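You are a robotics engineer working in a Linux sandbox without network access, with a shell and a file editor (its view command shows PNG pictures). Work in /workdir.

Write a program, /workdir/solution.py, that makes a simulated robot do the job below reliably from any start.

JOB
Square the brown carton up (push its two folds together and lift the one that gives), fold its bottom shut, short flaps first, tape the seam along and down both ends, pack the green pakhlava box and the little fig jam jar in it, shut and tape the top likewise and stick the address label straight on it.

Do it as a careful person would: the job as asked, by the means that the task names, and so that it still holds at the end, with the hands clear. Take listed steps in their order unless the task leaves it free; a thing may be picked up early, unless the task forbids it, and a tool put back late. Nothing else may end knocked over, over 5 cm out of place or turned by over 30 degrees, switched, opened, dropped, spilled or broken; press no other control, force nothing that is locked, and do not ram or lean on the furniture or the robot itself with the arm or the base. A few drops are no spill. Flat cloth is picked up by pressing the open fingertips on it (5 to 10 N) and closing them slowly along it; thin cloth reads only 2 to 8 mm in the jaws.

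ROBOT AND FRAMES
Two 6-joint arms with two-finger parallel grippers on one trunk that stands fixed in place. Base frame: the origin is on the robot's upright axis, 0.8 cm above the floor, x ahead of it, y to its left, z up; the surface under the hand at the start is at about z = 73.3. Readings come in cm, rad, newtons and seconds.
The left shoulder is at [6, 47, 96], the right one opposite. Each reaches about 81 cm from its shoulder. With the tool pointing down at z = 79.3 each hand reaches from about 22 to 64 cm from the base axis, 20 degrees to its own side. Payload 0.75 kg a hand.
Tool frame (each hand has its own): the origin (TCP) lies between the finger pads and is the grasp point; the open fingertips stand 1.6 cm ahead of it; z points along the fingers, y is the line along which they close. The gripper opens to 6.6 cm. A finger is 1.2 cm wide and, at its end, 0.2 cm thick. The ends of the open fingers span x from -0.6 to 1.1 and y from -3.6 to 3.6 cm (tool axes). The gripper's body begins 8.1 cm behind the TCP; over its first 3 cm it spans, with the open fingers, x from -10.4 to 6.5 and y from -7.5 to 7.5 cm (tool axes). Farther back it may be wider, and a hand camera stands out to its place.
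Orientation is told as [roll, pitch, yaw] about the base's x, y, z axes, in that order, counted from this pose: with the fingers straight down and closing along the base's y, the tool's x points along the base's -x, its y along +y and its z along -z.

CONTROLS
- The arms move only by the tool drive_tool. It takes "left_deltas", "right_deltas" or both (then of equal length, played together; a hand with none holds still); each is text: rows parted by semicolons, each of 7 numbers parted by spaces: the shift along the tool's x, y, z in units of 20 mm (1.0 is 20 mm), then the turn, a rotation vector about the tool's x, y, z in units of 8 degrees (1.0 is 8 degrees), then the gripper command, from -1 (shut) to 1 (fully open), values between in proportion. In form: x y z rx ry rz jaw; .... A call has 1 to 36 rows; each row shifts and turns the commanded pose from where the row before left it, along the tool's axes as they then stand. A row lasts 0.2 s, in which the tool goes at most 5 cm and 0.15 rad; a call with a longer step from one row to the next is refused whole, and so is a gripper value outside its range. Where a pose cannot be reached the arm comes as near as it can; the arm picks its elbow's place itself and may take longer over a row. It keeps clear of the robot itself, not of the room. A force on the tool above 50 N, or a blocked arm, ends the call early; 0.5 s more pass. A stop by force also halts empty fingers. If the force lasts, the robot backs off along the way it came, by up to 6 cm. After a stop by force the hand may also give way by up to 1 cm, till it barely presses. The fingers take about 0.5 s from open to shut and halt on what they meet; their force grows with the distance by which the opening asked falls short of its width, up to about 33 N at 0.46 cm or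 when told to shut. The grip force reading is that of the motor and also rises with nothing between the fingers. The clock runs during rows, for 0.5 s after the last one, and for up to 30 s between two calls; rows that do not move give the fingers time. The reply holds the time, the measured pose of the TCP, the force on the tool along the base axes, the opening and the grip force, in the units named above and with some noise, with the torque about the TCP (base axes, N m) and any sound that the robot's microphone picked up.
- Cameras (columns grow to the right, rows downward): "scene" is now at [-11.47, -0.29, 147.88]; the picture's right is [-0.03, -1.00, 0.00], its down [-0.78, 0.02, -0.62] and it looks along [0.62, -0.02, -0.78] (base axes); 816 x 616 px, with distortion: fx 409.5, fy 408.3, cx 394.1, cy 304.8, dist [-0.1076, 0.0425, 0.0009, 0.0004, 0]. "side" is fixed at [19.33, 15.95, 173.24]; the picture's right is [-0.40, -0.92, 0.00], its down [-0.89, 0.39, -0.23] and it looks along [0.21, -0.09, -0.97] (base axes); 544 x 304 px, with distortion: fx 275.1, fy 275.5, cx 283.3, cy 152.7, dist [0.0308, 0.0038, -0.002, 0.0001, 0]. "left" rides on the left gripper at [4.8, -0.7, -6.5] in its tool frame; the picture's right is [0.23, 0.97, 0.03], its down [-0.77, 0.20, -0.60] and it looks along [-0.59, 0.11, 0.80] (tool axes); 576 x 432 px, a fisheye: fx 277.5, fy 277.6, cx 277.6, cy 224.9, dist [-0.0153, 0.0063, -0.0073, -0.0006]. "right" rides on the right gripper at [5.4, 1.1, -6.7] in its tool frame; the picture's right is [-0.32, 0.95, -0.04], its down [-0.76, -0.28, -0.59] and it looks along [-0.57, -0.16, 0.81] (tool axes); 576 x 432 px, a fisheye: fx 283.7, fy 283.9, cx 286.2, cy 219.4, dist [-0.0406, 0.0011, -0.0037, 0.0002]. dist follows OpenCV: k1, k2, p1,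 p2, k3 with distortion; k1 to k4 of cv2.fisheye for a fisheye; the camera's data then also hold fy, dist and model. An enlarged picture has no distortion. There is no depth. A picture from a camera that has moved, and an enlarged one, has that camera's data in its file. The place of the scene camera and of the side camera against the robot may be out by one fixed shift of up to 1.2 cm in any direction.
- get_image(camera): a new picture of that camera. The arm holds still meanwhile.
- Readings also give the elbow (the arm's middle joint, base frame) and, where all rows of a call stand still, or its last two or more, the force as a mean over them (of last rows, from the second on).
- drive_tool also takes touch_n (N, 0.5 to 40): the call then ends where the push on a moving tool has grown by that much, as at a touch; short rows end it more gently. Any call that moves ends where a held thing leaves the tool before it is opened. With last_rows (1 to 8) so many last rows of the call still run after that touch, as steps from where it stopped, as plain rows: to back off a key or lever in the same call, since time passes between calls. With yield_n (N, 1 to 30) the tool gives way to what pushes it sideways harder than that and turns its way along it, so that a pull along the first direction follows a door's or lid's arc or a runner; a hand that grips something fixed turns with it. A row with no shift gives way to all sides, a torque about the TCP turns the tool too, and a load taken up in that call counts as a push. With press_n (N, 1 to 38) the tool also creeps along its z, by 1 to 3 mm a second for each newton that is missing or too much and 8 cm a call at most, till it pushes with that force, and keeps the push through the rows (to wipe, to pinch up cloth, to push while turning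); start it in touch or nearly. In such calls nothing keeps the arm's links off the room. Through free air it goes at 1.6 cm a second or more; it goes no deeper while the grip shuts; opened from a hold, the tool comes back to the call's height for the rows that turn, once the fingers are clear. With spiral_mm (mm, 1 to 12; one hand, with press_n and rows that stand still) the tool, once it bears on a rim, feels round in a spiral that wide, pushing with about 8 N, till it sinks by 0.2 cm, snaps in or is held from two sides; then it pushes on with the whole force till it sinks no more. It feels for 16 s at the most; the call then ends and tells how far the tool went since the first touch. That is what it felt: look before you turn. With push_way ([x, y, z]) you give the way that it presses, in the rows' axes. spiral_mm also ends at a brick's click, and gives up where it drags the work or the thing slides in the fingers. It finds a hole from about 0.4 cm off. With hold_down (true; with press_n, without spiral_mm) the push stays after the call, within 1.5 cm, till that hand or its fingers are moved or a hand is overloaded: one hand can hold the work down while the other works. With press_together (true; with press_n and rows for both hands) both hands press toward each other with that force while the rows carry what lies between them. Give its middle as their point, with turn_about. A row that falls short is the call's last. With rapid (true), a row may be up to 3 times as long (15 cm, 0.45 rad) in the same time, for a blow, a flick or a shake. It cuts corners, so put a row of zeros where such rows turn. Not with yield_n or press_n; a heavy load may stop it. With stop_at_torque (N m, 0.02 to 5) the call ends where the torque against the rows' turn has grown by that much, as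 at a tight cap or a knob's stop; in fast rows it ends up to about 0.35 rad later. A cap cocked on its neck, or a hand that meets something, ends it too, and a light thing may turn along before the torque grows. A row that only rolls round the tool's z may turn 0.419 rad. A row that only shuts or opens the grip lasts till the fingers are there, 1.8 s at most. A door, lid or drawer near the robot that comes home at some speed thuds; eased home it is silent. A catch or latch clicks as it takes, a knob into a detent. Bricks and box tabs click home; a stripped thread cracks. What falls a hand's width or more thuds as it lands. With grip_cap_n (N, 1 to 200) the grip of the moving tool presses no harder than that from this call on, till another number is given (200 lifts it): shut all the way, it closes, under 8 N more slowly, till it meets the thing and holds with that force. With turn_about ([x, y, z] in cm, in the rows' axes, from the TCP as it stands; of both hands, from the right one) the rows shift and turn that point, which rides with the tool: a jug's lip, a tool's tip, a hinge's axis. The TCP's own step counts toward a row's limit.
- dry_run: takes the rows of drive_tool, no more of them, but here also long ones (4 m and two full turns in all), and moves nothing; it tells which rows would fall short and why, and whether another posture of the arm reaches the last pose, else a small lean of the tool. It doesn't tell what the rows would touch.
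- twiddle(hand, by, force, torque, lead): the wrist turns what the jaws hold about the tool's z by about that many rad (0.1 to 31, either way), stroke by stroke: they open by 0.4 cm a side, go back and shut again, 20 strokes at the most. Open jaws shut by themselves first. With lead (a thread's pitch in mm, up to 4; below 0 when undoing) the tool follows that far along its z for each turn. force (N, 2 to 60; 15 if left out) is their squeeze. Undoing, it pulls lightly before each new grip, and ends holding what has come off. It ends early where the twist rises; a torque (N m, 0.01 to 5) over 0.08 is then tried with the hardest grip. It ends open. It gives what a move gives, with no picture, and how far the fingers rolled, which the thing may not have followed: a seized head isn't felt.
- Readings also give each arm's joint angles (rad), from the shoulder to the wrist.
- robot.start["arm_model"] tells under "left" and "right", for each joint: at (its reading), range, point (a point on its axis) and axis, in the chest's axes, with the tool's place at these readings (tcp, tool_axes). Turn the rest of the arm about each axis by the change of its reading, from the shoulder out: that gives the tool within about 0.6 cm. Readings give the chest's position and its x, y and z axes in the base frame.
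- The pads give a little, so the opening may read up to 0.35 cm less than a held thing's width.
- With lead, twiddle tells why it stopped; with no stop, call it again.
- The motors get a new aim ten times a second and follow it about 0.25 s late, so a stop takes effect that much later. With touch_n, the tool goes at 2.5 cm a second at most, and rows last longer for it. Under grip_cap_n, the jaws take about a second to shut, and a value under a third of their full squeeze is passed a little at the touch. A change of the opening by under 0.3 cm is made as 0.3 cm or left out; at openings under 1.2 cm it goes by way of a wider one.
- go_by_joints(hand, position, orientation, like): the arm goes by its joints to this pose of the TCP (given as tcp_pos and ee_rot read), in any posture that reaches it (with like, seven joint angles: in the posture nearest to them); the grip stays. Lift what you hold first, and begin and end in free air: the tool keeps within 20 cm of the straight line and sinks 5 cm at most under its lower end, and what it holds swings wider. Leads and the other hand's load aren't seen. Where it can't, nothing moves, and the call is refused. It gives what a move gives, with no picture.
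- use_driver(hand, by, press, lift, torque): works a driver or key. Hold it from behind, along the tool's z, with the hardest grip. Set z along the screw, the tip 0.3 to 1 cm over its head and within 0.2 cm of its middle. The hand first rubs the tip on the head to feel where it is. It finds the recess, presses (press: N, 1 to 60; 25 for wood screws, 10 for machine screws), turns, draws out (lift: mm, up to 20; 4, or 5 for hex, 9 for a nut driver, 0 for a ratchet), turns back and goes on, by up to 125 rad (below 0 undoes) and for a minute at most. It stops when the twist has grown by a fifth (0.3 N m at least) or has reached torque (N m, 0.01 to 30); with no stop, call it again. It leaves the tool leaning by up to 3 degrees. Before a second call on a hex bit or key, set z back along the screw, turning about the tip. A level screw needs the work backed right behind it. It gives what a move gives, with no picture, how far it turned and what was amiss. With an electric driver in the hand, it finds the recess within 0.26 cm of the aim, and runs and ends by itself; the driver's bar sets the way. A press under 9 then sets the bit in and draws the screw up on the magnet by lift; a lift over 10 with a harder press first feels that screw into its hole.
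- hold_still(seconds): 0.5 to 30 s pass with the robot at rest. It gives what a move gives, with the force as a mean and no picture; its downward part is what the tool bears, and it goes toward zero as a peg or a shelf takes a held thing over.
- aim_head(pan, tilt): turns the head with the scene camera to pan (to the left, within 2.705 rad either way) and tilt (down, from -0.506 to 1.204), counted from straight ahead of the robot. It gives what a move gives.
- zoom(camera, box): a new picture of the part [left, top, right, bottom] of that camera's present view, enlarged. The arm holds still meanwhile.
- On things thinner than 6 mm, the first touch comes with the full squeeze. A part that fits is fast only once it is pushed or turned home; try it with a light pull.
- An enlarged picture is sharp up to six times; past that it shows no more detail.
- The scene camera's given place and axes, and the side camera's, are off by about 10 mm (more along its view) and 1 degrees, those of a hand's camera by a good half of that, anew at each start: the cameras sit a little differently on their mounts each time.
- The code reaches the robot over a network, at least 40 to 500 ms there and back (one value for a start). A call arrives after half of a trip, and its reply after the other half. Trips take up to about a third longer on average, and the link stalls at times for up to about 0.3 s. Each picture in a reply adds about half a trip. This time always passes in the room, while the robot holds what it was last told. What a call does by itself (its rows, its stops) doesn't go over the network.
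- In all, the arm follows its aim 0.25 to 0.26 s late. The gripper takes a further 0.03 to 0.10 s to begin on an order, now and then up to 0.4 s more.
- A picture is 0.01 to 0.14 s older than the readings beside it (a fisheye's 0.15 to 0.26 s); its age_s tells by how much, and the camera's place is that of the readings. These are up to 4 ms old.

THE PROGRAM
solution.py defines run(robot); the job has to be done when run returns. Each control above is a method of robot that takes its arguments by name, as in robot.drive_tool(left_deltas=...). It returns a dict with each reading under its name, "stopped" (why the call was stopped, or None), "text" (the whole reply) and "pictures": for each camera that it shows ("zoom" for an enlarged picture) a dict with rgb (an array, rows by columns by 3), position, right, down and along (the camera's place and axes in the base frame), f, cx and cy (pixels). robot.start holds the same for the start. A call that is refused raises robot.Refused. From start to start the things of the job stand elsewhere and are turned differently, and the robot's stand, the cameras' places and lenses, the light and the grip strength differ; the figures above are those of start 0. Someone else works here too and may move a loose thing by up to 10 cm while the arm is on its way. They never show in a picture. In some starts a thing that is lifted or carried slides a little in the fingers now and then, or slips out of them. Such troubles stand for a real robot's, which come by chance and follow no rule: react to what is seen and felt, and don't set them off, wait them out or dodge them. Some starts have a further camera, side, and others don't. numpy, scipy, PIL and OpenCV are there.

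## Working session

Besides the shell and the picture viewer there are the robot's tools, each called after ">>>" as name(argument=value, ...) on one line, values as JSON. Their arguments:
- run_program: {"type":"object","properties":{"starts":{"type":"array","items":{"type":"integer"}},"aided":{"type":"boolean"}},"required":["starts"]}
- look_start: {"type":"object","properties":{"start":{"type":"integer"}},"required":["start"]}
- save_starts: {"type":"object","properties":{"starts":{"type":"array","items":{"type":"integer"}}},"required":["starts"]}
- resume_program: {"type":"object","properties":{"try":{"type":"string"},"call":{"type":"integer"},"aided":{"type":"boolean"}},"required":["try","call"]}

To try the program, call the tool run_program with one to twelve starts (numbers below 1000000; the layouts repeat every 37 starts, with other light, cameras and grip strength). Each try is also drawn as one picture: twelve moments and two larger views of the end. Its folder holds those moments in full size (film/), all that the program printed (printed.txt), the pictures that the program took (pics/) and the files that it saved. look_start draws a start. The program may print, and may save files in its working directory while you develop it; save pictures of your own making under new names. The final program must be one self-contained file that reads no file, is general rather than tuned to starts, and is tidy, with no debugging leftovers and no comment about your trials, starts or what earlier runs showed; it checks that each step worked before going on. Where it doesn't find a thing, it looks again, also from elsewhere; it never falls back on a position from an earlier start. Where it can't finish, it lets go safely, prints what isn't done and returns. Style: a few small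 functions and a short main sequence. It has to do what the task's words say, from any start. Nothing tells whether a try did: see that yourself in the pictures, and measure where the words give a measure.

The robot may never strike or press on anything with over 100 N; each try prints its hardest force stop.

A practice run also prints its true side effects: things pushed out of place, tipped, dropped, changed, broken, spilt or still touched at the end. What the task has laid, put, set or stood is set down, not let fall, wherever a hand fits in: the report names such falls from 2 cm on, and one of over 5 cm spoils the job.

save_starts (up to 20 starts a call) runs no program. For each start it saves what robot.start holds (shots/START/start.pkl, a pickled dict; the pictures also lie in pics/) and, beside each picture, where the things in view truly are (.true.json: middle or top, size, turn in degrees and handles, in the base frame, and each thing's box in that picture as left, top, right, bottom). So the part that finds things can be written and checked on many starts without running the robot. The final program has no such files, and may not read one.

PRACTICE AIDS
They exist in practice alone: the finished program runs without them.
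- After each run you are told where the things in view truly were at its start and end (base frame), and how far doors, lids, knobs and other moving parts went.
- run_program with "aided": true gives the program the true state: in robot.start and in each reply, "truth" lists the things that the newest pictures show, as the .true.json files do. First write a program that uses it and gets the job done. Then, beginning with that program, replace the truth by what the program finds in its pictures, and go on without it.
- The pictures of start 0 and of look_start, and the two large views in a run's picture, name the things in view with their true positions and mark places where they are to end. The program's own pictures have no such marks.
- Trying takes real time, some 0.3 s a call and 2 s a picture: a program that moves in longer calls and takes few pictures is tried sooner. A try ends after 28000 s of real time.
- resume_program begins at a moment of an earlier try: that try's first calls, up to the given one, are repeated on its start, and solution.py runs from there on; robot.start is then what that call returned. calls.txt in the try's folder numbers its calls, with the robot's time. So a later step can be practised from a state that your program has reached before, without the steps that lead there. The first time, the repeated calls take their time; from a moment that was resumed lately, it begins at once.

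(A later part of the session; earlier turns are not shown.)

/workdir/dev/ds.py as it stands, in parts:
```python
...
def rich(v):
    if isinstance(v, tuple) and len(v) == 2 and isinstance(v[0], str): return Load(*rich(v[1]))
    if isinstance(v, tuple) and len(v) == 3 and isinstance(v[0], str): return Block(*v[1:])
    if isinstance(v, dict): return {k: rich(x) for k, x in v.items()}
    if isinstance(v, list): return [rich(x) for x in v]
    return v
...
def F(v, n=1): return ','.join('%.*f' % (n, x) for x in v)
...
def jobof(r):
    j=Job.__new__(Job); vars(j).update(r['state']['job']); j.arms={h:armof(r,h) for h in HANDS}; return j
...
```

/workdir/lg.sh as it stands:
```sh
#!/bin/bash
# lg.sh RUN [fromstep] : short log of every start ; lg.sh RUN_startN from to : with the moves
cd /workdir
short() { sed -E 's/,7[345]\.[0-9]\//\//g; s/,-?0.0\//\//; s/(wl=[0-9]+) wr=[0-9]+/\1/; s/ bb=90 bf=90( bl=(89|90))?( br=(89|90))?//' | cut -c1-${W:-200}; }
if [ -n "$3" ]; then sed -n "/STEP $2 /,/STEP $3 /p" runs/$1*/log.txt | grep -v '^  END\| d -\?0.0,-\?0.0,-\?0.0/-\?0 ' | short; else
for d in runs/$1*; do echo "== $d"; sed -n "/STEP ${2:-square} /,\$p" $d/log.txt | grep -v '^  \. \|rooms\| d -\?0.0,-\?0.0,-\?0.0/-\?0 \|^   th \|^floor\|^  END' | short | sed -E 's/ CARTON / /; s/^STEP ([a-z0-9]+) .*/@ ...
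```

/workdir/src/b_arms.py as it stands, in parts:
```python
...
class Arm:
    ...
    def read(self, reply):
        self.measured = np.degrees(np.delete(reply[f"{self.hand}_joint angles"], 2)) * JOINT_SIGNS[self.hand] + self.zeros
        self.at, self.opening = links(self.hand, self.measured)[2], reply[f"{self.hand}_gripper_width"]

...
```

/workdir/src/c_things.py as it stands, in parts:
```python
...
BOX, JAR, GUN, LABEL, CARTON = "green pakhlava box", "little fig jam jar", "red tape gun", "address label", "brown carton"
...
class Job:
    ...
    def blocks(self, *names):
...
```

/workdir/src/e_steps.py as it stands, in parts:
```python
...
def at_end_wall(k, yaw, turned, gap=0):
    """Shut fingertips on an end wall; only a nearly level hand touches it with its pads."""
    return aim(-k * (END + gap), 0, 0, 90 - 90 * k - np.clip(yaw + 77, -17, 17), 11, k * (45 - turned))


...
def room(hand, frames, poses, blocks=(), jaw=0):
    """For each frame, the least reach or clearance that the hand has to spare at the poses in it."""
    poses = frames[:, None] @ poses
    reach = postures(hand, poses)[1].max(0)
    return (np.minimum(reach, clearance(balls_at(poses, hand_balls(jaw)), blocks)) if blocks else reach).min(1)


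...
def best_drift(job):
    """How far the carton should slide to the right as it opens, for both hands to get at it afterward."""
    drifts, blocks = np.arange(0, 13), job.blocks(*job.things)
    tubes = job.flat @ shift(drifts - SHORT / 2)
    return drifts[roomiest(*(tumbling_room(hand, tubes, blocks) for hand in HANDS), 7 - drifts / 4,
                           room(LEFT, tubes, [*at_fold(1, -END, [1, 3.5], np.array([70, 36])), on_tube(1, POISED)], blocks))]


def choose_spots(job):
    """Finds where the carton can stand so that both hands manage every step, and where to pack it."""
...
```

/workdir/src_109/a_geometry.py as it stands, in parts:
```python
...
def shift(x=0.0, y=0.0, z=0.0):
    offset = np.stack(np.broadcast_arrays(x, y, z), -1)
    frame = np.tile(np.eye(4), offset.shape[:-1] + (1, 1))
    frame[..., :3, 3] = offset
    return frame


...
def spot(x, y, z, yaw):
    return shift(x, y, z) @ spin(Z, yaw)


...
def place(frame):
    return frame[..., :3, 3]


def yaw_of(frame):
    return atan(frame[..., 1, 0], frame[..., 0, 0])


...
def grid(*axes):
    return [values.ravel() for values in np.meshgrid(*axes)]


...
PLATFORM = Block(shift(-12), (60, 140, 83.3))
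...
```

```bash
cd /workdir
cat > /tmp/t.py <<'E'
exec(open('/workdir/dev/ds.py').read())
seen={}
for d in sorted(glob.glob('/workdir/runs/0[789]*')+glob.glob('/workdir/runs/1*')):
    if os.path.exists(d+'/at_square.pkl') and int(d.split('/')[-1][:3])>=76: seen[int(d.split('start')[-1].split('_')[0])%37]=d
_r=roomiest; last=[]
def roomiest(*rooms):
    i=_r(*rooms); last[:]=[i,np.array(rooms)]; return i
for n,d in sorted(seen.items()):
    job=jobof(dict(state=rich(pickle.load(open(d+'/at_square.pkl','rb'))[1])))
    dr=best_drift(job); a=F(last[1][[0,1,3],last[0]],0)
    choose_spots(job); i,R=last
    print(n,F(place(job.flat)[:2],0),'%.0f'%yaw_of(job.flat),'d',dr,a,'| W',F(place(job.work_spot)[:2],0),'%.0f'%yaw_of(job.work_spot),' '.join('%d:%.1f'%(k,v) for k,v in enumerate(R[:,i]) if v<1.5))
pickle.dump(seen,open('/tmp/seen.pkl','wb'))
E
python3 /tmp/t.py
```

```text
0 46,-15 -81 d 4 3,3,5 | W 43,-14 -59 9:0.6
1 47,-17 -57 d 2 -0,0,1 | W 43,-16 -59 2:0.5 9:1.0 10:1.0 14:1.1
2 45,-11 -75 d 7 3,3,7 | W 40,-12 -56 9:0.9
3 41,-19 -73 d 1 3,4,8 | W 43,-14 -59 9:1.3
4 45,-12 -78 d 10 2,2,2 | W 43,-14 -59 9:0.8
5 38,-12 -66 d 11 3,2,7 | W 40,-14 -56 9:0.7
6 50,-12 -79 d 4 1,-0,3 | W 43,-14 -59 9:0.6
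7 40,-10 -82 d 9 3,3,7 | W 43,-14 -59 9:0.7
8 40,-11 -88 d 2 3,3,6 | W 40,-14 -59 9:1.1
9 41,-13 -105 d 1 1,4,4 | W 43,-14 -59 9:0.7
10 41,-10 -69 d 2 3,3,6 | W 40,-12 -56 9:1.0
11 45,-17 -102 d 0 1,7,-2 | W 43,-14 -59 9:0.6
12 40,-6 -102 d 11 4,4,5 | W 40,-14 -56 9:0.7
13 48,-20 -81 d 3 -1,2,-1 | W 43,-14 -59 2:1.5
14 41,-18 -85 d 3 2,2,5 | W 40,-12 -56 9:1.1
15 46,-17 -78 d 0 3,4,6 | W 43,-14 -59 9:0.7
16 37,-25 -86 d 4 1,3,0 | W 37,-12 -53 9:1.0 10:0.7 14:1.0
17 39,-12 -88 d 6 3,3,7 | W 43,-14 -59 9:1.1
18 41,-14 -93 d 5 3,4,4 | W 43,-14 -59 9:0.9
19 37,-9 -77 d 7 5,2,8 | W 43,-14 -59 9:0.7
21 45,-23 -106 d 10 -6,3,-11 | W 38,-10 -50 1:1.4 9:0.3 10:-0.2 14:0.5
23 38,-20 -86 d 7 2,2,2 | W 40,-14 -56 9:0.6
```

```bash
cd /workdir && cat > /tmp/t.py <<'E'
exec(open('/workdir/dev/ds.py').read())
_r=roomiest; last=[]
def roomiest(*rooms):
    i=_r(*rooms); last[:]=[i,np.array(rooms)]; return i
job=jobof(dict(state=rich(pickle.load(open('/workdir/runs/110_start21/at_square.pkl','rb'))[1])))
choose_spots(job); i,R=last
x, y, yaw, nearer = grid(np.arange(34, 47, 1.5), np.arange(-24, -3, 2), np.arange(-68, -49, 3), np.arange(0, 15, 2))
c=np.exp(-R).sum(0); done=set()
for j in np.argsort(c):
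    if (x[j],yaw[j]) in done: continue
    done.add((x[j],yaw[j])); print(x[j],y[j],yaw[j],nearer[j],'%.2f'%c[j],' '.join('%d:%.1f'%(k,v) for k,v in enumerate(R[:,j]) if v<2))
    if len(done)>6: break
job.things[JAR]=job.things[JAR]._replace(frame=spot(33.1,11.9,73.8,0))
rolls=np.arange(-15,46,15)
for C in (spot(37,-10.8,73.8,-53)@shift(z=10.4), spot(38.5,-10,73.8,-50)@shift(z=6.9)):
  for t in ((0,) if C[2,3]>83 else (90,)):
    P=(C@at_end_wall(1,yaw_of(C),rolls[:,None]+t,2.5))
    print('plat',F(room(LEFT,shift()[None],P,[PLATFORM])),'things',F(room(LEFT,shift()[None],P,job.blocks(*job.things))),'R',F(room(RIGHT,shift()[None],C@at_end_wall(-1,yaw_of(C),rolls[:,None]+t,2.5),[PLATFORM])))
E
python3 /tmp/t.py; grep "rooms best_roll" runs/110_start21/log.txt | tr '\n' ';'; echo; W=190 ./lg.sh 110_start21 btape t2 | grep "roll\|TAPE.*False\|RETRY\|SEE carton" | head -44 | sed -E 's/ l e=.* r e=/ e=/; s/ q .*//; s/ roll:[0-9]+//; s/ w2\.[0-9]//; s/ +roller/ R/; s/ v 90.*//' | tr '\n' ' ' | sed 's/  \. /\n/g' | cut -c1-170
```

```text
38.5 -10 -50 8 3.27 1:1.4 9:0.3 10:-0.2 11:1.7 14:0.5
38.5 -14 -53 10 3.38 1:0.5 9:0.3 10:-0.0 11:2.0 14:0.7 16:1.6
37.0 -12 -53 8 3.47 0:0.9 1:0.2 9:0.3 10:0.1 14:1.0
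37.0 -10 -50 6 3.68 0:0.9 1:1.2 9:0.3 10:-0.4 14:0.7 16:1.9
40.0 -18 -56 14 3.69 1:0.2 2:0.9 9:0.3 10:1.5 11:1.2 14:0.3 16:1.4
40.0 -18 -59 14 3.74 1:0.8 2:0.5 9:0.3 10:1.1 14:-0.1 16:1.5
40.0 -14 -53 12 3.89 1:0.8 9:0.3 10:-0.5 11:1.4 14:0.4
plat 1.8,0.8,0.4,0.5,1.3 things 3.9,3.3,3.4,4.0,5.1 R 3.2,3.2,3.2,5.8,6.2
plat 0.5,0.5,0.5,0.5,0.5 things -0.6,-0.7,0.3,1.7,2.1 R 1.2,1.1,1.0,1.0,0.9
  rooms best_roll 4 0.3,1.5;  rooms best_roll 1 4.8,3.0;  rooms best_roll 4 0.6,1.5;  rooms best_roll 1 1.4,3.0;  rooms best_roll 1 0.6,3.0;  rooms best_roll 1 1.2,3.0;
  170 SEE carton s q0.93 37.5,-10.9/-45 d -0.0,-0.2/-1   178 SEE carton s q0.90 37.4,-10.9/-45 d -0.1,-0.0/0   181 SEE carton s q0.85 37.3,-10.8/-45 d -0.2,-0.1/-0 
187 e=-0.1,-0.2,-0.3 r1 F=14,2,-2 heard: rip  R 12.7,-0.4,-4.4 
188 e=-0.6,0.6,-0.4 r2 F=8,-2,-10 heard: rip  R 11.5,-0.4,-1.5 
189 e=-0.7,0.5,-0.8 r2 F=-5,-7,-5 heard: rip, snap, rip, rip  R 2.7,-0.6,0.5 
191 e=-0.4,0.7,0.1 r2 F=2,-14,0 heard: rip, rip, rip, rip  R -11.3,0.6,-0.3 
192 e=0.6,-0.1,0.3 r2 F=1,-4,-2  R -12.1,0.1,-2.4 
193 e=0.4,-0.2,0.1 r2 F=-4,1,0  R -12.1,-0.3,-4.5 
194 e=0.8,-0.6,-0.4 r2 F=-4,20,-4  R -11.4,-0.4,-4.8 
195 e=0.8,-0.5,-0.1 r2 F=-3,19,-3 heard: snap  R -11.4,-0.3,-4.6 
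196 e=0.1,0.1,-0.2 r0 F=6,12,2  R -0.0,0.1,7.0   205 SEE carton s q1.05 37.0,-11.0/-47 d -0.0,-0.3/-2   TAPE -11 0.02 1,1,2 False RETRY the tape does not run down both en
227 e=0.1,-0.2,-0.3 r1 F=14,1,-1 heard: rip  R 12.9,-0.2,-4.4 
228 e=-0.3,0.4,-0.3 r2 F=5,-3,-10 heard: rip  R 11.8,-0.2,-1.3 
229 e=-0.4,0.6,-0.7 r2 F=-4,-8,-3 heard: rip, rip, rip  R 2.9,-0.2,0.6 
231 e=-1.3,1.0,-0.1 r5 F=-0,-3,-4 heard: rip, rip, rip, rip  R -13.0,0.3,-1.2 
232 e=0.6,-0.0,0.4 r2 F=-0,-8,-1  R -12.1,0.1,-2.2 
233 e=0.3,-0.2,0.3 r1 F=-4,5,1  R -12.1,-0.2,-4.2 
234 e=0.7,-0.6,-0.3 r2 F=-2,8,-8  R -11.3,-0.4,-4.6 
235 e=0.6,-0.5,-0.1 r2 F=-3,20,-1 heard: snap  R -11.3,-0.3,-4.4 
236 e=0.1,0.2,-0.2 r1 F=4,10,1  R -0.0,0.2,7.1   245 SEE carton s q1.04 36.7,-11.1/-49 d 0.2,-0.2/-1 
```

```bash
cd /workdir && ls && wc -l src/*.py
```

```text
bot.sh
build.py
dev
drift.py
ed.py
final_109.py
fk.sh
last.sh
lg.sh
m.png
m2.png
mont.py
pics
runs
shots
sm.sh
solution.py
src
src_069
src_072
src_075
src_076
src_077
src_087
src_088
src_104
src_108
src_109
start0
tl.sh
  189 src/a_geometry.py
  241 src/b_arms.py
   88 src/c_things.py
  332 src/d_vision.py
  712 src/e_steps.py
  136 src/z_dev.py
 1698 total
```

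```bash
cd /workdir && cat src/a_geometry.py src/b_arms.py
```

```text
"""Erects, packs, tapes and labels a carton with two arms.

Lengths are in cm, angles in degrees, forces in newtons; poses are 4 x 4 matrices, alone or stacked.
A hand's pose is that of the point between its fingertips. A carton's frame has x along its
length, from the left hand's end to the right hand's, y away from the robot and z up.
"""
from collections import namedtuple
from contextlib import suppress

import cv2
import numpy as np
from numpy.linalg import inv, norm
from scipy.optimize import differential_evolution, least_squares, lsq_linear
from scipy.spatial.transform import Rotation


class Trouble(Exception):
    """A step did not come out as it should."""


class OutOfReach(Trouble):
    """An arm could not take a pose."""


# ------------------------------------------------------------------ geometry

X, Y, Z = range(3)


def sin(angle):
    return np.sin(np.radians(angle))


def cos(angle):
    return np.cos(np.radians(angle))


def atan(y, x):
    return np.degrees(np.arctan2(y, x))


def wrap(angle, period=360):
    return (angle + period / 2) % period - period / 2


def shift(x=0.0, y=0.0, z=0.0):
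    offset = np.stack(np.broadcast_arrays(x, y, z), -1)
    frame = np.tile(np.eye(4), offset.shape[:-1] + (1, 1))
    frame[..., :3, 3] = offset
    return frame


def spin(axis, angle):
    frame, i, j = np.tile(np.eye(4), np.shape(angle) + (1, 1)), (axis + 1) % 3, (axis + 2) % 3
    frame[..., i, i] = frame[..., j, j] = cos(angle)
    frame[..., j, i], frame[..., i, j] = sin(angle), -sin(angle)
    return frame


def spot(x, y, z, yaw):
    return shift(x, y, z) @ spin(Z, yaw)


def aim(x, y, z, bearing, dip, roll=0):
    """A hand at (x, y, z) that points along the bearing and down by dip, its camera underneath."""
    return spot(x, y, z, bearing) @ spin(Y, 90 + np.asarray(dip)) @ spin(Z, roll)


def place(frame):
    return frame[..., :3, 3]


def yaw_of(frame):
    return atan(frame[..., 1, 0], frame[..., 0, 0])


def carried(frame, points):
    return np.asarray(points, float) @ np.swapaxes(frame[..., :3, :3], -1, -2) + frame[..., None, :3, 3]


def difference(goal, frame):
    """Shift and rotation vector, in base axes, that take frame to goal."""
    turn = Rotation.from_matrix(goal[..., :3, :3] @ np.swapaxes(frame[..., :3, :3], -1, -2))
    return np.concatenate([place(goal) - place(frame), turn.as_rotvec(degrees=True)], -1)


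def moved(frame, step):
    result = shift(*step[:3]) @ frame
    result[:3, :3] = Rotation.from_rotvec(step[3:], degrees=True).as_matrix() @ frame[:3, :3]
    return result


def grid(*axes):
    return [values.ravel() for values in np.meshgrid(*axes)]


def corners(size):
    return np.column_stack(grid((-0.5, 0.5), (-0.5, 0.5), (0, 1))) * size


def drum(radius, bottom, top):
    angles, heights = grid(np.arange(0, 360, 15), (bottom, top))
    return np.column_stack([radius * cos(angles), radius * sin(angles), heights])


Block = namedtuple("Block", "frame size")  # stands on its frame's origin


def clearance(balls, blocks):
    """The least gap between balls (x, y, z, radius) and blocks."""
    least = np.full(balls.shape[:-2], np.inf)
    for frame, size in blocks:
        beyond = abs(carried(inv(frame @ shift(z=size[2] / 2)), balls[..., :3])) - np.divide(size, 2)
        gaps = norm(np.maximum(beyond, 0), axis=-1) + np.minimum(beyond.max(-1), 0) - balls[..., 3]
        least = np.minimum(least, gaps.min(-1))
    return least


def balls_at(frame, balls):
    centres = carried(frame, balls[:, :3])
    return np.concatenate([centres, np.broadcast_to(balls[:, 3:], centres.shape[:-1] + (1,))], -1)


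# ------------------------------------------------------------------ the arms' build

HANDS = LEFT, RIGHT = "left", "right"
SIDES = {LEFT: 1, RIGHT: -1}
SHOULDER = {LEFT: shift(6, 47, 96), RIGHT: shift(6, -47, 96)}
JOINT_SIGNS = {LEFT: np.array([-1, 1, 1, -1, 1, -1]), RIGHT: np.ones(6)}
LOWEST, HIGHEST = np.array([[-165, -95, 40, -166, -97, -166], [165, 62, 168, 166, 118, 166]])
STRIDE = 8  # the most that a joint turns in one row
UPPER_ARM, ELBOW_OFFSET, FOREARM = 30, 5.955, 30
WRIST_TO_TIPS, TIPS_TO_TCP = shift(0.35, 0, 21.52), shift(-0.35, 0, -1.55)
STIFFNESS = np.radians([70, 265, 227, 78, 45, 10.4])  # N m for each degree
SAG = np.array([0, 0.15, 0.155, 0.57, 0.29, 0])  # degrees for each N m of weight
FRICTION = np.array([0.115, 0.17, 0.17, 0.115, 0.23, 0.14])
LOAD_FRICTION = np.array([0, 0.08, 0.08, 0.23, 0, 0])
PLATFORM = Block(shift(-12), (60, 140, 83.3))
BODY = [Block(shift(6, 47), (20, 20, 100)), Block(shift(6, -47), (20, 20, 100)), Block(shift(-18), (20, 30, 160))]
HAND_BALLS = np.array(
    [(x, y, -10, 1.3) for x in (-1.2, 0.6) for y in (-6.2, -3.7, -1.2, 1.2, 3.7, 6.2)]
    + [(5, 0, -9.6, 1.1), (-8.5, 0, -13.6, 2.9), (-1.3, 0, -13, 2.9), (-0.3, 0, -17, 3), (-0.3, 0, -21.5, 3.4)])


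def hand_balls(jaw):
    fingers = [(0, side * (jaw / 2 + 0.2 * radius), -depth, radius)
               for side in (-1, 1) for depth, radius in ((0.5, 0.5), (2, 1), (4, 1.7), (6.5, 2.4))]
    return np.vstack([fingers, HAND_BALLS])


def links(hand, joints):
    """The frames of the elbow, the wrist and the fingertips."""
    q = np.moveaxis(joints, -1, 0)
    elbow = SHOULDER[hand] @ spin(Z, q[0]) @ spin(Y, q[1]) @ shift(ELBOW_OFFSET, 0, UPPER_ARM)
    wrist = elbow @ spin(Y, q[2]) @ shift(z=FOREARM)
    return elbow, wrist, wrist @ spin(Z, q[3]) @ spin(Y, q[4]) @ spin(Z, q[5]) @ WRIST_TO_TIPS


def postures(hand, pose):
    """Both sets of joint angles for a pose, and the room that each has to spare, roughly in cm."""
    x, y, z = np.moveaxis(place(inv(SHOULDER[hand]) @ pose @ inv(WRIST_TO_TIPS)), -1, 0)
    upper, kink, span = np.hypot(UPPER_ARM, ELBOW_OFFSET), atan(ELBOW_OFFSET, UPPER_ARM), norm([x, y, z], axis=0)
    bend = np.degrees(np.arccos(np.clip((span ** 2 - upper ** 2 - FOREARM ** 2) / (2 * upper * FOREARM), -1, 1)))
    lean = atan(np.hypot(x, y), z) - atan(FOREARM * sin(bend), upper + FOREARM * cos(bend))
    w = spin(Y, -lean - bend) @ spin(Z, -atan(y, x)) @ pose
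    one = np.stack([atan(y, x), lean - kink, bend + kink, atan(w[..., 1, 2], w[..., 0, 2]),
                    atan(norm(w[..., :2, 2], axis=-1), w[..., 2, 2]), atan(w[..., 2, 1], -w[..., 2, 0])], -1)
    both = np.stack([one, wrap(one * [1, 1, 1, 1, -1, 1] + [0, 0, 0, 180, 0, 180])])
    room = np.minimum(both - LOWEST, HIGHEST - both)[..., [1, 3, 4, 5]].min(-1) / 2
    return both, np.minimum(room, np.minimum(59 - span, span - 16))


def jacobian(hand, joints, point=np.eye(4)):
    poses = links(hand, joints + 0.01 * np.eye(7, 6))[2] @ point
    return poses[6], difference(poses[:6], poses[6]).T / 0.01


def past_straight_wrist(before, after):
    """The least change to the joints by which a row has the wrist straight neither halfway nor at its end."""
    bend = next(bend for bend in (0, 0.4, -0.4, 0.8, -0.8, 1.3, -1.3) if min(abs(after[4] + bend), abs(before[4] + after[4] + bend) / 2) > 0.39)
    return bend * np.eye(6)[4]


def weight_torques(hand, joints, load):
    elbow, wrist, tips = (place(frame)[:, 2] for frame in links(hand, joints + 0.01 * np.eye(7, 6)))
    energy = 0.0981 * (0.7 * elbow + 0.92 * wrist + (0.28 + load) * tips)
    return (energy[:6] - energy[6]) / np.radians(0.01)


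# ------------------------------------------------------------------ moving the arms

Way = namedtuple("Way", "poses jaw push", defaults=(None, 0))  # jaw: opening; push: force in base axes
Load = namedtuple("Load", "name thing grip mass balls nose", defaults=[np.eye(4)])  # grip, nose: in the thing's frame
NO_LOAD = Load(None, None, np.eye(4), 0, np.empty((0, 4)))
ROW_TIME, ROWS_PER_CALL, WIDE_OPEN = 0.2, 36, 6.6


class Arm:
    """One arm: what it was last told, and how to tell it more."""

    def __init__(self, hand, reply):
        self.hand, self.load = hand, NO_LOAD
        self.zeros = np.zeros(6)  # what the joints' readings are out by
        self.read(reply)
        self.jaw = self.opening
        self.start_anew()

    def read(self, reply):
        self.measured = np.degrees(np.delete(reply[f"{self.hand}_joint angles"], 2)) * JOINT_SIGNS[self.hand] + self.zeros
        self.at, self.opening = links(self.hand, self.measured)[2], reply[f"{self.hand}_gripper_width"]

    @property
    def nose(self):
        """Where the hand, or what it holds, meets the work; in the hand's frame."""
        return inv(self.load.grip) @ self.load.nose

    def tcp(self, joints):
        """The pose that the robot reads at these joint angles."""
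        return links(self.hand, joints - self.zeros)[2] @ TIPS_TO_TCP

    def start_anew(self, lead=0):
        self.pose, self.joints, self.lead, self.sent = self.at, self.measured, lead, self.tcp(self.measured + lead)
        self.push, self.trend, self.adrift = np.zeros(3), np.zeros(6), True

    def balls(self, joints, jaw):
        _, wrist, tips = links(self.hand, joints)
        forearm = np.array([(0, 0, -depth, 4) for depth in range(5, 31, 5)])
        return np.concatenate([balls_at(tips, hand_balls(jaw)), balls_at(wrist, forearm),
                               balls_at(tips @ inv(self.load.grip), self.load.balls)], -2)

    def follow(self, pose, before):
        """Joint angles within a stride of those before. Where these can't give the pose, the hand leans about its nose."""
        lowest = LOWEST + np.array([0, 0, 20, 0, 0, 0]) * self.load.mass  # a loaded arm should not stretch
        weights, joints = np.array([1, 1, 1, 0.07, 0.07, 0.07]), np.clip(before, lowest, HIGHEST)
        bounds = np.clip([joints - STRIDE, joints + STRIDE], lowest, HIGHEST)
        for _ in range(3):
            now, slopes = jacobian(self.hand, joints, self.nose)
            terms = np.vstack([slopes * weights[:, None], 0.003 * np.eye(6)])
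            wanted = np.concatenate([difference(pose @ self.nose, now) * weights, 0.003 * (before - joints)])
            joints = joints + lsq_linear(terms, wanted, bounds - joints, "bvls").x
        return joints

    def row(self, joints, jaw, push):
        """The row that leads to these joint angles, allowing for sag, friction and the wanted push."""
        self.trend, before = np.clip(self.trend + (joints - self.joints) / 0.17, -1, 1), self.joints + self.lead
        self.joints, self.jaw, self.push = joints, jaw, push
        self.pose, slopes = links(self.hand, joints)[2], jacobian(self.hand, joints, self.nose)[1]
        weight = weight_torques(self.hand, joints, self.load.mass)
        lead = weight * SAG + self.trend * (FRICTION + abs(weight) * LOAD_FRICTION)
        lead += np.degrees(push @ slopes[:3]) / 100 / STIFFNESS
        self.lead = lead + past_straight_wrist(before - self.zeros, joints + lead - self.zeros)
        step = difference(inv(self.sent) @ self.tcp(joints + self.lead), np.eye(4))
        step = np.round(step / max(1, norm(step[:3]) / 4.9, norm(step[3:]) / 8.5), 3)
        self.sent = self.sent @ moved(np.eye(4), step)
        return " ".join(f"{value:.6f}" for value in (*step[:3] / 2, *step[3:] / 8, np.clip(2 * jaw / WIDE_OPEN - 1, -1, 1)))

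    def posture_for(self, poses):
        """Joint angles for the first of the poses from which the others are followed best."""
        between = [moved(a, part * difference(b, a)) for a, b in zip(poses, poses[1:]) for part in np.arange(0, 1, 0.2)]
        both, room = postures(self.hand, np.array([*between, poses[-1]]))
        turning = abs(np.diff(both, axis=1)).sum((1, 2)) + abs(both[:, 0] - self.joints).sum(1) / 2
        joints = both[np.argmin(turning + abs(both[:, 0, [3, 5]]).sum(1) - 400 * np.minimum(room, 0).mean(1)), 0]
        for _ in range(3):
            joints = self.follow(poses[0], joints)
        return joints

    def route(self, goal, jaw, blocks, other):
        """A path of joint angles to the goal, straight or by one waypoint, clear of blocks and the other arm."""
        spread = np.linspace(0, 1, 300)[:, None] ** 0.5 * [25, 25, 25, 50, 40, 50]
        vias = (self.joints + goal) / 2 + np.random.default_rng(0).normal(size=spread.shape) * spread
        best = None
        for batch in np.split(np.clip(vias, LOWEST, HIGHEST), [1, 60, 120, 180, 240]):
            paths = np.concatenate([np.linspace(self.joints, batch, 16)[:-1], np.linspace(batch, goal, 16)])
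            balls = self.balls(paths, jaw)
            gaps = np.minimum(clearance(balls, blocks), gap_between(balls, other))
            gone, left = (norm(balls - balls[end], axis=-1).max(-1) for end in (0, -1))
            wanted = np.minimum(3, np.minimum(gaps[0] + gone / 8, gaps[-1] + left / 8) - 0.5)
            lack = np.maximum(wanted - gaps, 0).max(0)
            costs = 300 * lack + norm(np.diff(balls, axis=0), axis=-1).max(-1).sum(0)
            pick = costs.argmin()
            if best is None or costs[pick] < best[0]:
                best = costs[pick], lack[pick], paths[:, pick]
            if best[1] < 0.1:
                break
        if best[1] > 2:
            raise Trouble(f"the {self.hand} arm finds no free way")
        return best[2]

    def paced(self, path):
        """The path at one set of joint angles for each row."""
        poses = links(self.hand, path)[2]
        steps = difference(poses[1:], poses[:-1])
        rows = np.max([abs(np.diff(path, axis=0)).max(1) / STRIDE, norm(steps[:, :3], axis=1) / 4,
                       norm(steps[:, 3:], axis=1) / 7.5], 0) * (1.4 if self.load.name else 1)
        clock = np.cumsum([0, *rows])
        ticks = np.linspace(0, clock[-1], int(clock[-1]) + 2)[1:]
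        return np.column_stack([np.interp(ticks, clock, joint) for joint in path.T])


def gap_between(balls, others):
    a, b = balls[..., :, None, :], others[..., None, :, :]
    return (norm(a[..., :3] - b[..., :3], axis=-1) - a[..., 3] - b[..., 3]).min((-1, -2))


def padded(values, length):
    return [values[min(i, len(values) - 1)] for i in range(length)]


class Arms(dict):
    """Both arms, by hand."""

    def __init__(self, robot):
        super().__init__({hand: Arm(hand, robot.start) for hand in HANDS})
        self.robot, self.report = robot, ""

    def call(self, control, **arguments):
        reply = getattr(self.robot, control)(**arguments)
        self.report = reply["text"]
        halted = reply["stopped"] or "out of reach" in self.report
        for arm in self.values():
            arm.read(reply)
            if halted:
                arm.start_anew(0 if reply["stopped"] else arm.lead)
        if halted:
            raise Trouble(reply["stopped"]) if reply["stopped"] else OutOfReach("a pose was out of reach")

    def play(self, tracks, **options):
        length = max(map(len, tracks.values()))
        for first in range(0, length, ROWS_PER_CALL):
            rows = {f"{hand}_deltas": ";".join(self[hand].row(*state) for state in padded(track, length)[first:][:ROWS_PER_CALL])
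                    for hand, track in tracks.items()}
            self.call("drive_tool", **rows, **options)

    def spaced(self, ways, speed):
        """For each row along the ways, each hand's pose, opening and push."""
        stops = {}
        for hand, way in ways.items():
            arm, poses = self[hand], np.reshape(way.poses, (-1, 4, 4))
            jaws = np.broadcast_to(arm.jaw if way.jaw is None else way.jaw, len(poses))
            stops[hand] = [(arm.pose, arm.jaw, arm.push), *zip(poses, jaws, np.broadcast_to(way.push, (len(poses), 3)))]
        length = max(map(len, stops.values()))
        for i in range(length - 1):
            legs = {hand: padded(stops[hand], length)[i:i + 2] for hand in ways}
            steps = {hand: difference(end[0], begin[0]) for hand, (begin, end) in legs.items()}
            seconds = max(max(norm(step[:3]) / speed, norm(step[3:]) / min(5 * speed, 34)) for step in steps.values())
            for part in np.linspace(0, 1, int(seconds / ROW_TIME) + 2)[1:]:
                yield {hand: (moved(begin[0], part * steps[hand]), *(a + part * (b - a) for a, b in zip(begin[1:], end[1:])))
                       for hand, (begin, end) in legs.items()}

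    def glide(self, ways, speed=8):
        """Moves the hands in step and in straight lines through the poses of their ways."""
        joints = {hand: self[hand].follow(self[hand].pose, self[hand].measured) for hand in ways}
        tracks = {hand: [] for hand in ways}
        for goals in self.spaced(ways, speed):
            for _ in range(20):
                before = dict(joints)
                for hand, (pose, jaw, push) in goals.items():
                    joints[hand] = self[hand].follow(pose, before[hand])
                    tracks[hand].append((joints[hand], jaw, push))
                if all(abs(joints[hand] - before[hand]).max() < STRIDE - 0.01 for hand in ways):
                    break
            for hand in ways:
                if norm(place((links(hand, joints[hand])[2] - goals[hand][0]) @ self[hand].nose)) > 1:
                    raise OutOfReach(f"the work is out of the {hand} hand's reach")
        self.play(tracks)

    def move(self, hand, poses, jaw=None, push=0, speed=8):
        self.glide({hand: Way(poses, jaw, push)}, speed)

    def insist(self, ways):
        """Goes pose by pose against a resistance, each time aiming farther by what was missing."""
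        leads = {hand: place(self[hand].pose - self[hand].at) for hand in ways}
        for i in range(max(len(way.poses) for way in ways.values())):
            goals = {hand: way.poses[min(i, len(way.poses) - 1)] for hand, way in ways.items()}
            self.glide({hand: Way(shift(*leads[hand]) @ goals[hand]) for hand in ways}, speed=5)
            for hand in ways:
                lead = leads[hand] + place(goals[hand] - self[hand].at)
                leads[hand] = lead / max(1, norm(lead) / 4)

    def travel(self, ways, blocks):
        """Takes the hands through free air to the first poses of their ways."""
        standing = {hand: arm.balls(arm.joints, arm.jaw) for hand, arm in self.items()}
        tracks = {}
        for hand, way in ways.items():
            arm, other = self[hand], RIGHT if hand == LEFT else LEFT
            jaw = arm.jaw if way.jaw is None else way.jaw
            goal = arm.posture_for(np.reshape(way.poses, (-1, 4, 4)))
            path = arm.paced(arm.route(goal, max(jaw, arm.jaw), blocks, standing[other]))
            tracks[hand] = [(joints, width, np.zeros(3)) for joints, width in zip(path, np.linspace(arm.jaw, jaw, len(path) + 1)[1:])]
            standing[hand] = arm.balls(goal, jaw)
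        length = max(map(len, tracks.values()))
        sweeps = [self[hand].balls(np.array([state[0] for state in padded(track, length)]), WIDE_OPEN) for hand, track in tracks.items()]
        together = len(sweeps) == 1 or gap_between(*sweeps).min() > 2
        for group in [tracks] if together else [dict([item]) for item in tracks.items()]:
            self.sweep(group)
        for hand in ways:
            if self[hand].adrift or abs(self[hand].measured - self[hand].joints).max() > 60 or norm(place(self[hand].pose - self[hand].at)) > 1:
                self.settle(self[hand])

    def sweep(self, tracks):
        """Plays tracks through free air. Rows may fail where a wrist is straight; that place is passed by the joints."""
        try:
            self.play(tracks)
        except OutOfReach:
            hand, track = max(tracks.items(), key=lambda item: len(item[1]))
            reached = norm(difference(links(hand, np.array([state[0] for state in track]))[2], self[hand].at), axis=1).argmin()
            tracks = {hand: track[reached + 2:] or track[-1:] for hand, track in tracks.items()}
            for hand, track in tracks.items():
                self[hand].row(*track[0])
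                self.settle(self[hand])
            self.play(tracks)

    def settle(self, arm):
        """In free air: gives the robot the arm's pose and posture outright, for the rows to count from."""
        arm.sent, arm.lead, arm.adrift = arm.tcp(arm.joints), 0, False
        angles = Rotation.from_matrix((arm.sent @ spin(Y, 180))[:3, :3]).as_euler("xyz")
        self.call("go_by_joints", hand=arm.hand, position=place(arm.sent).tolist(), orientation=angles.tolist(),
                  like=np.insert(np.radians(arm.joints) * JOINT_SIGNS[arm.hand], 2, 0).tolist())
        self.move(arm.hand, arm.pose)

    def grip(self, hand, jaw, force=200):
        """Opens or shuts the fingers and returns the opening that they come to."""
        arm = self[hand]
        self.play({hand: [(arm.joints, jaw, arm.push)] * 3}, grip_cap_n=force)
        return arm.opening

    def wait(self, seconds):
        self.call("hold_still", seconds=seconds)
```

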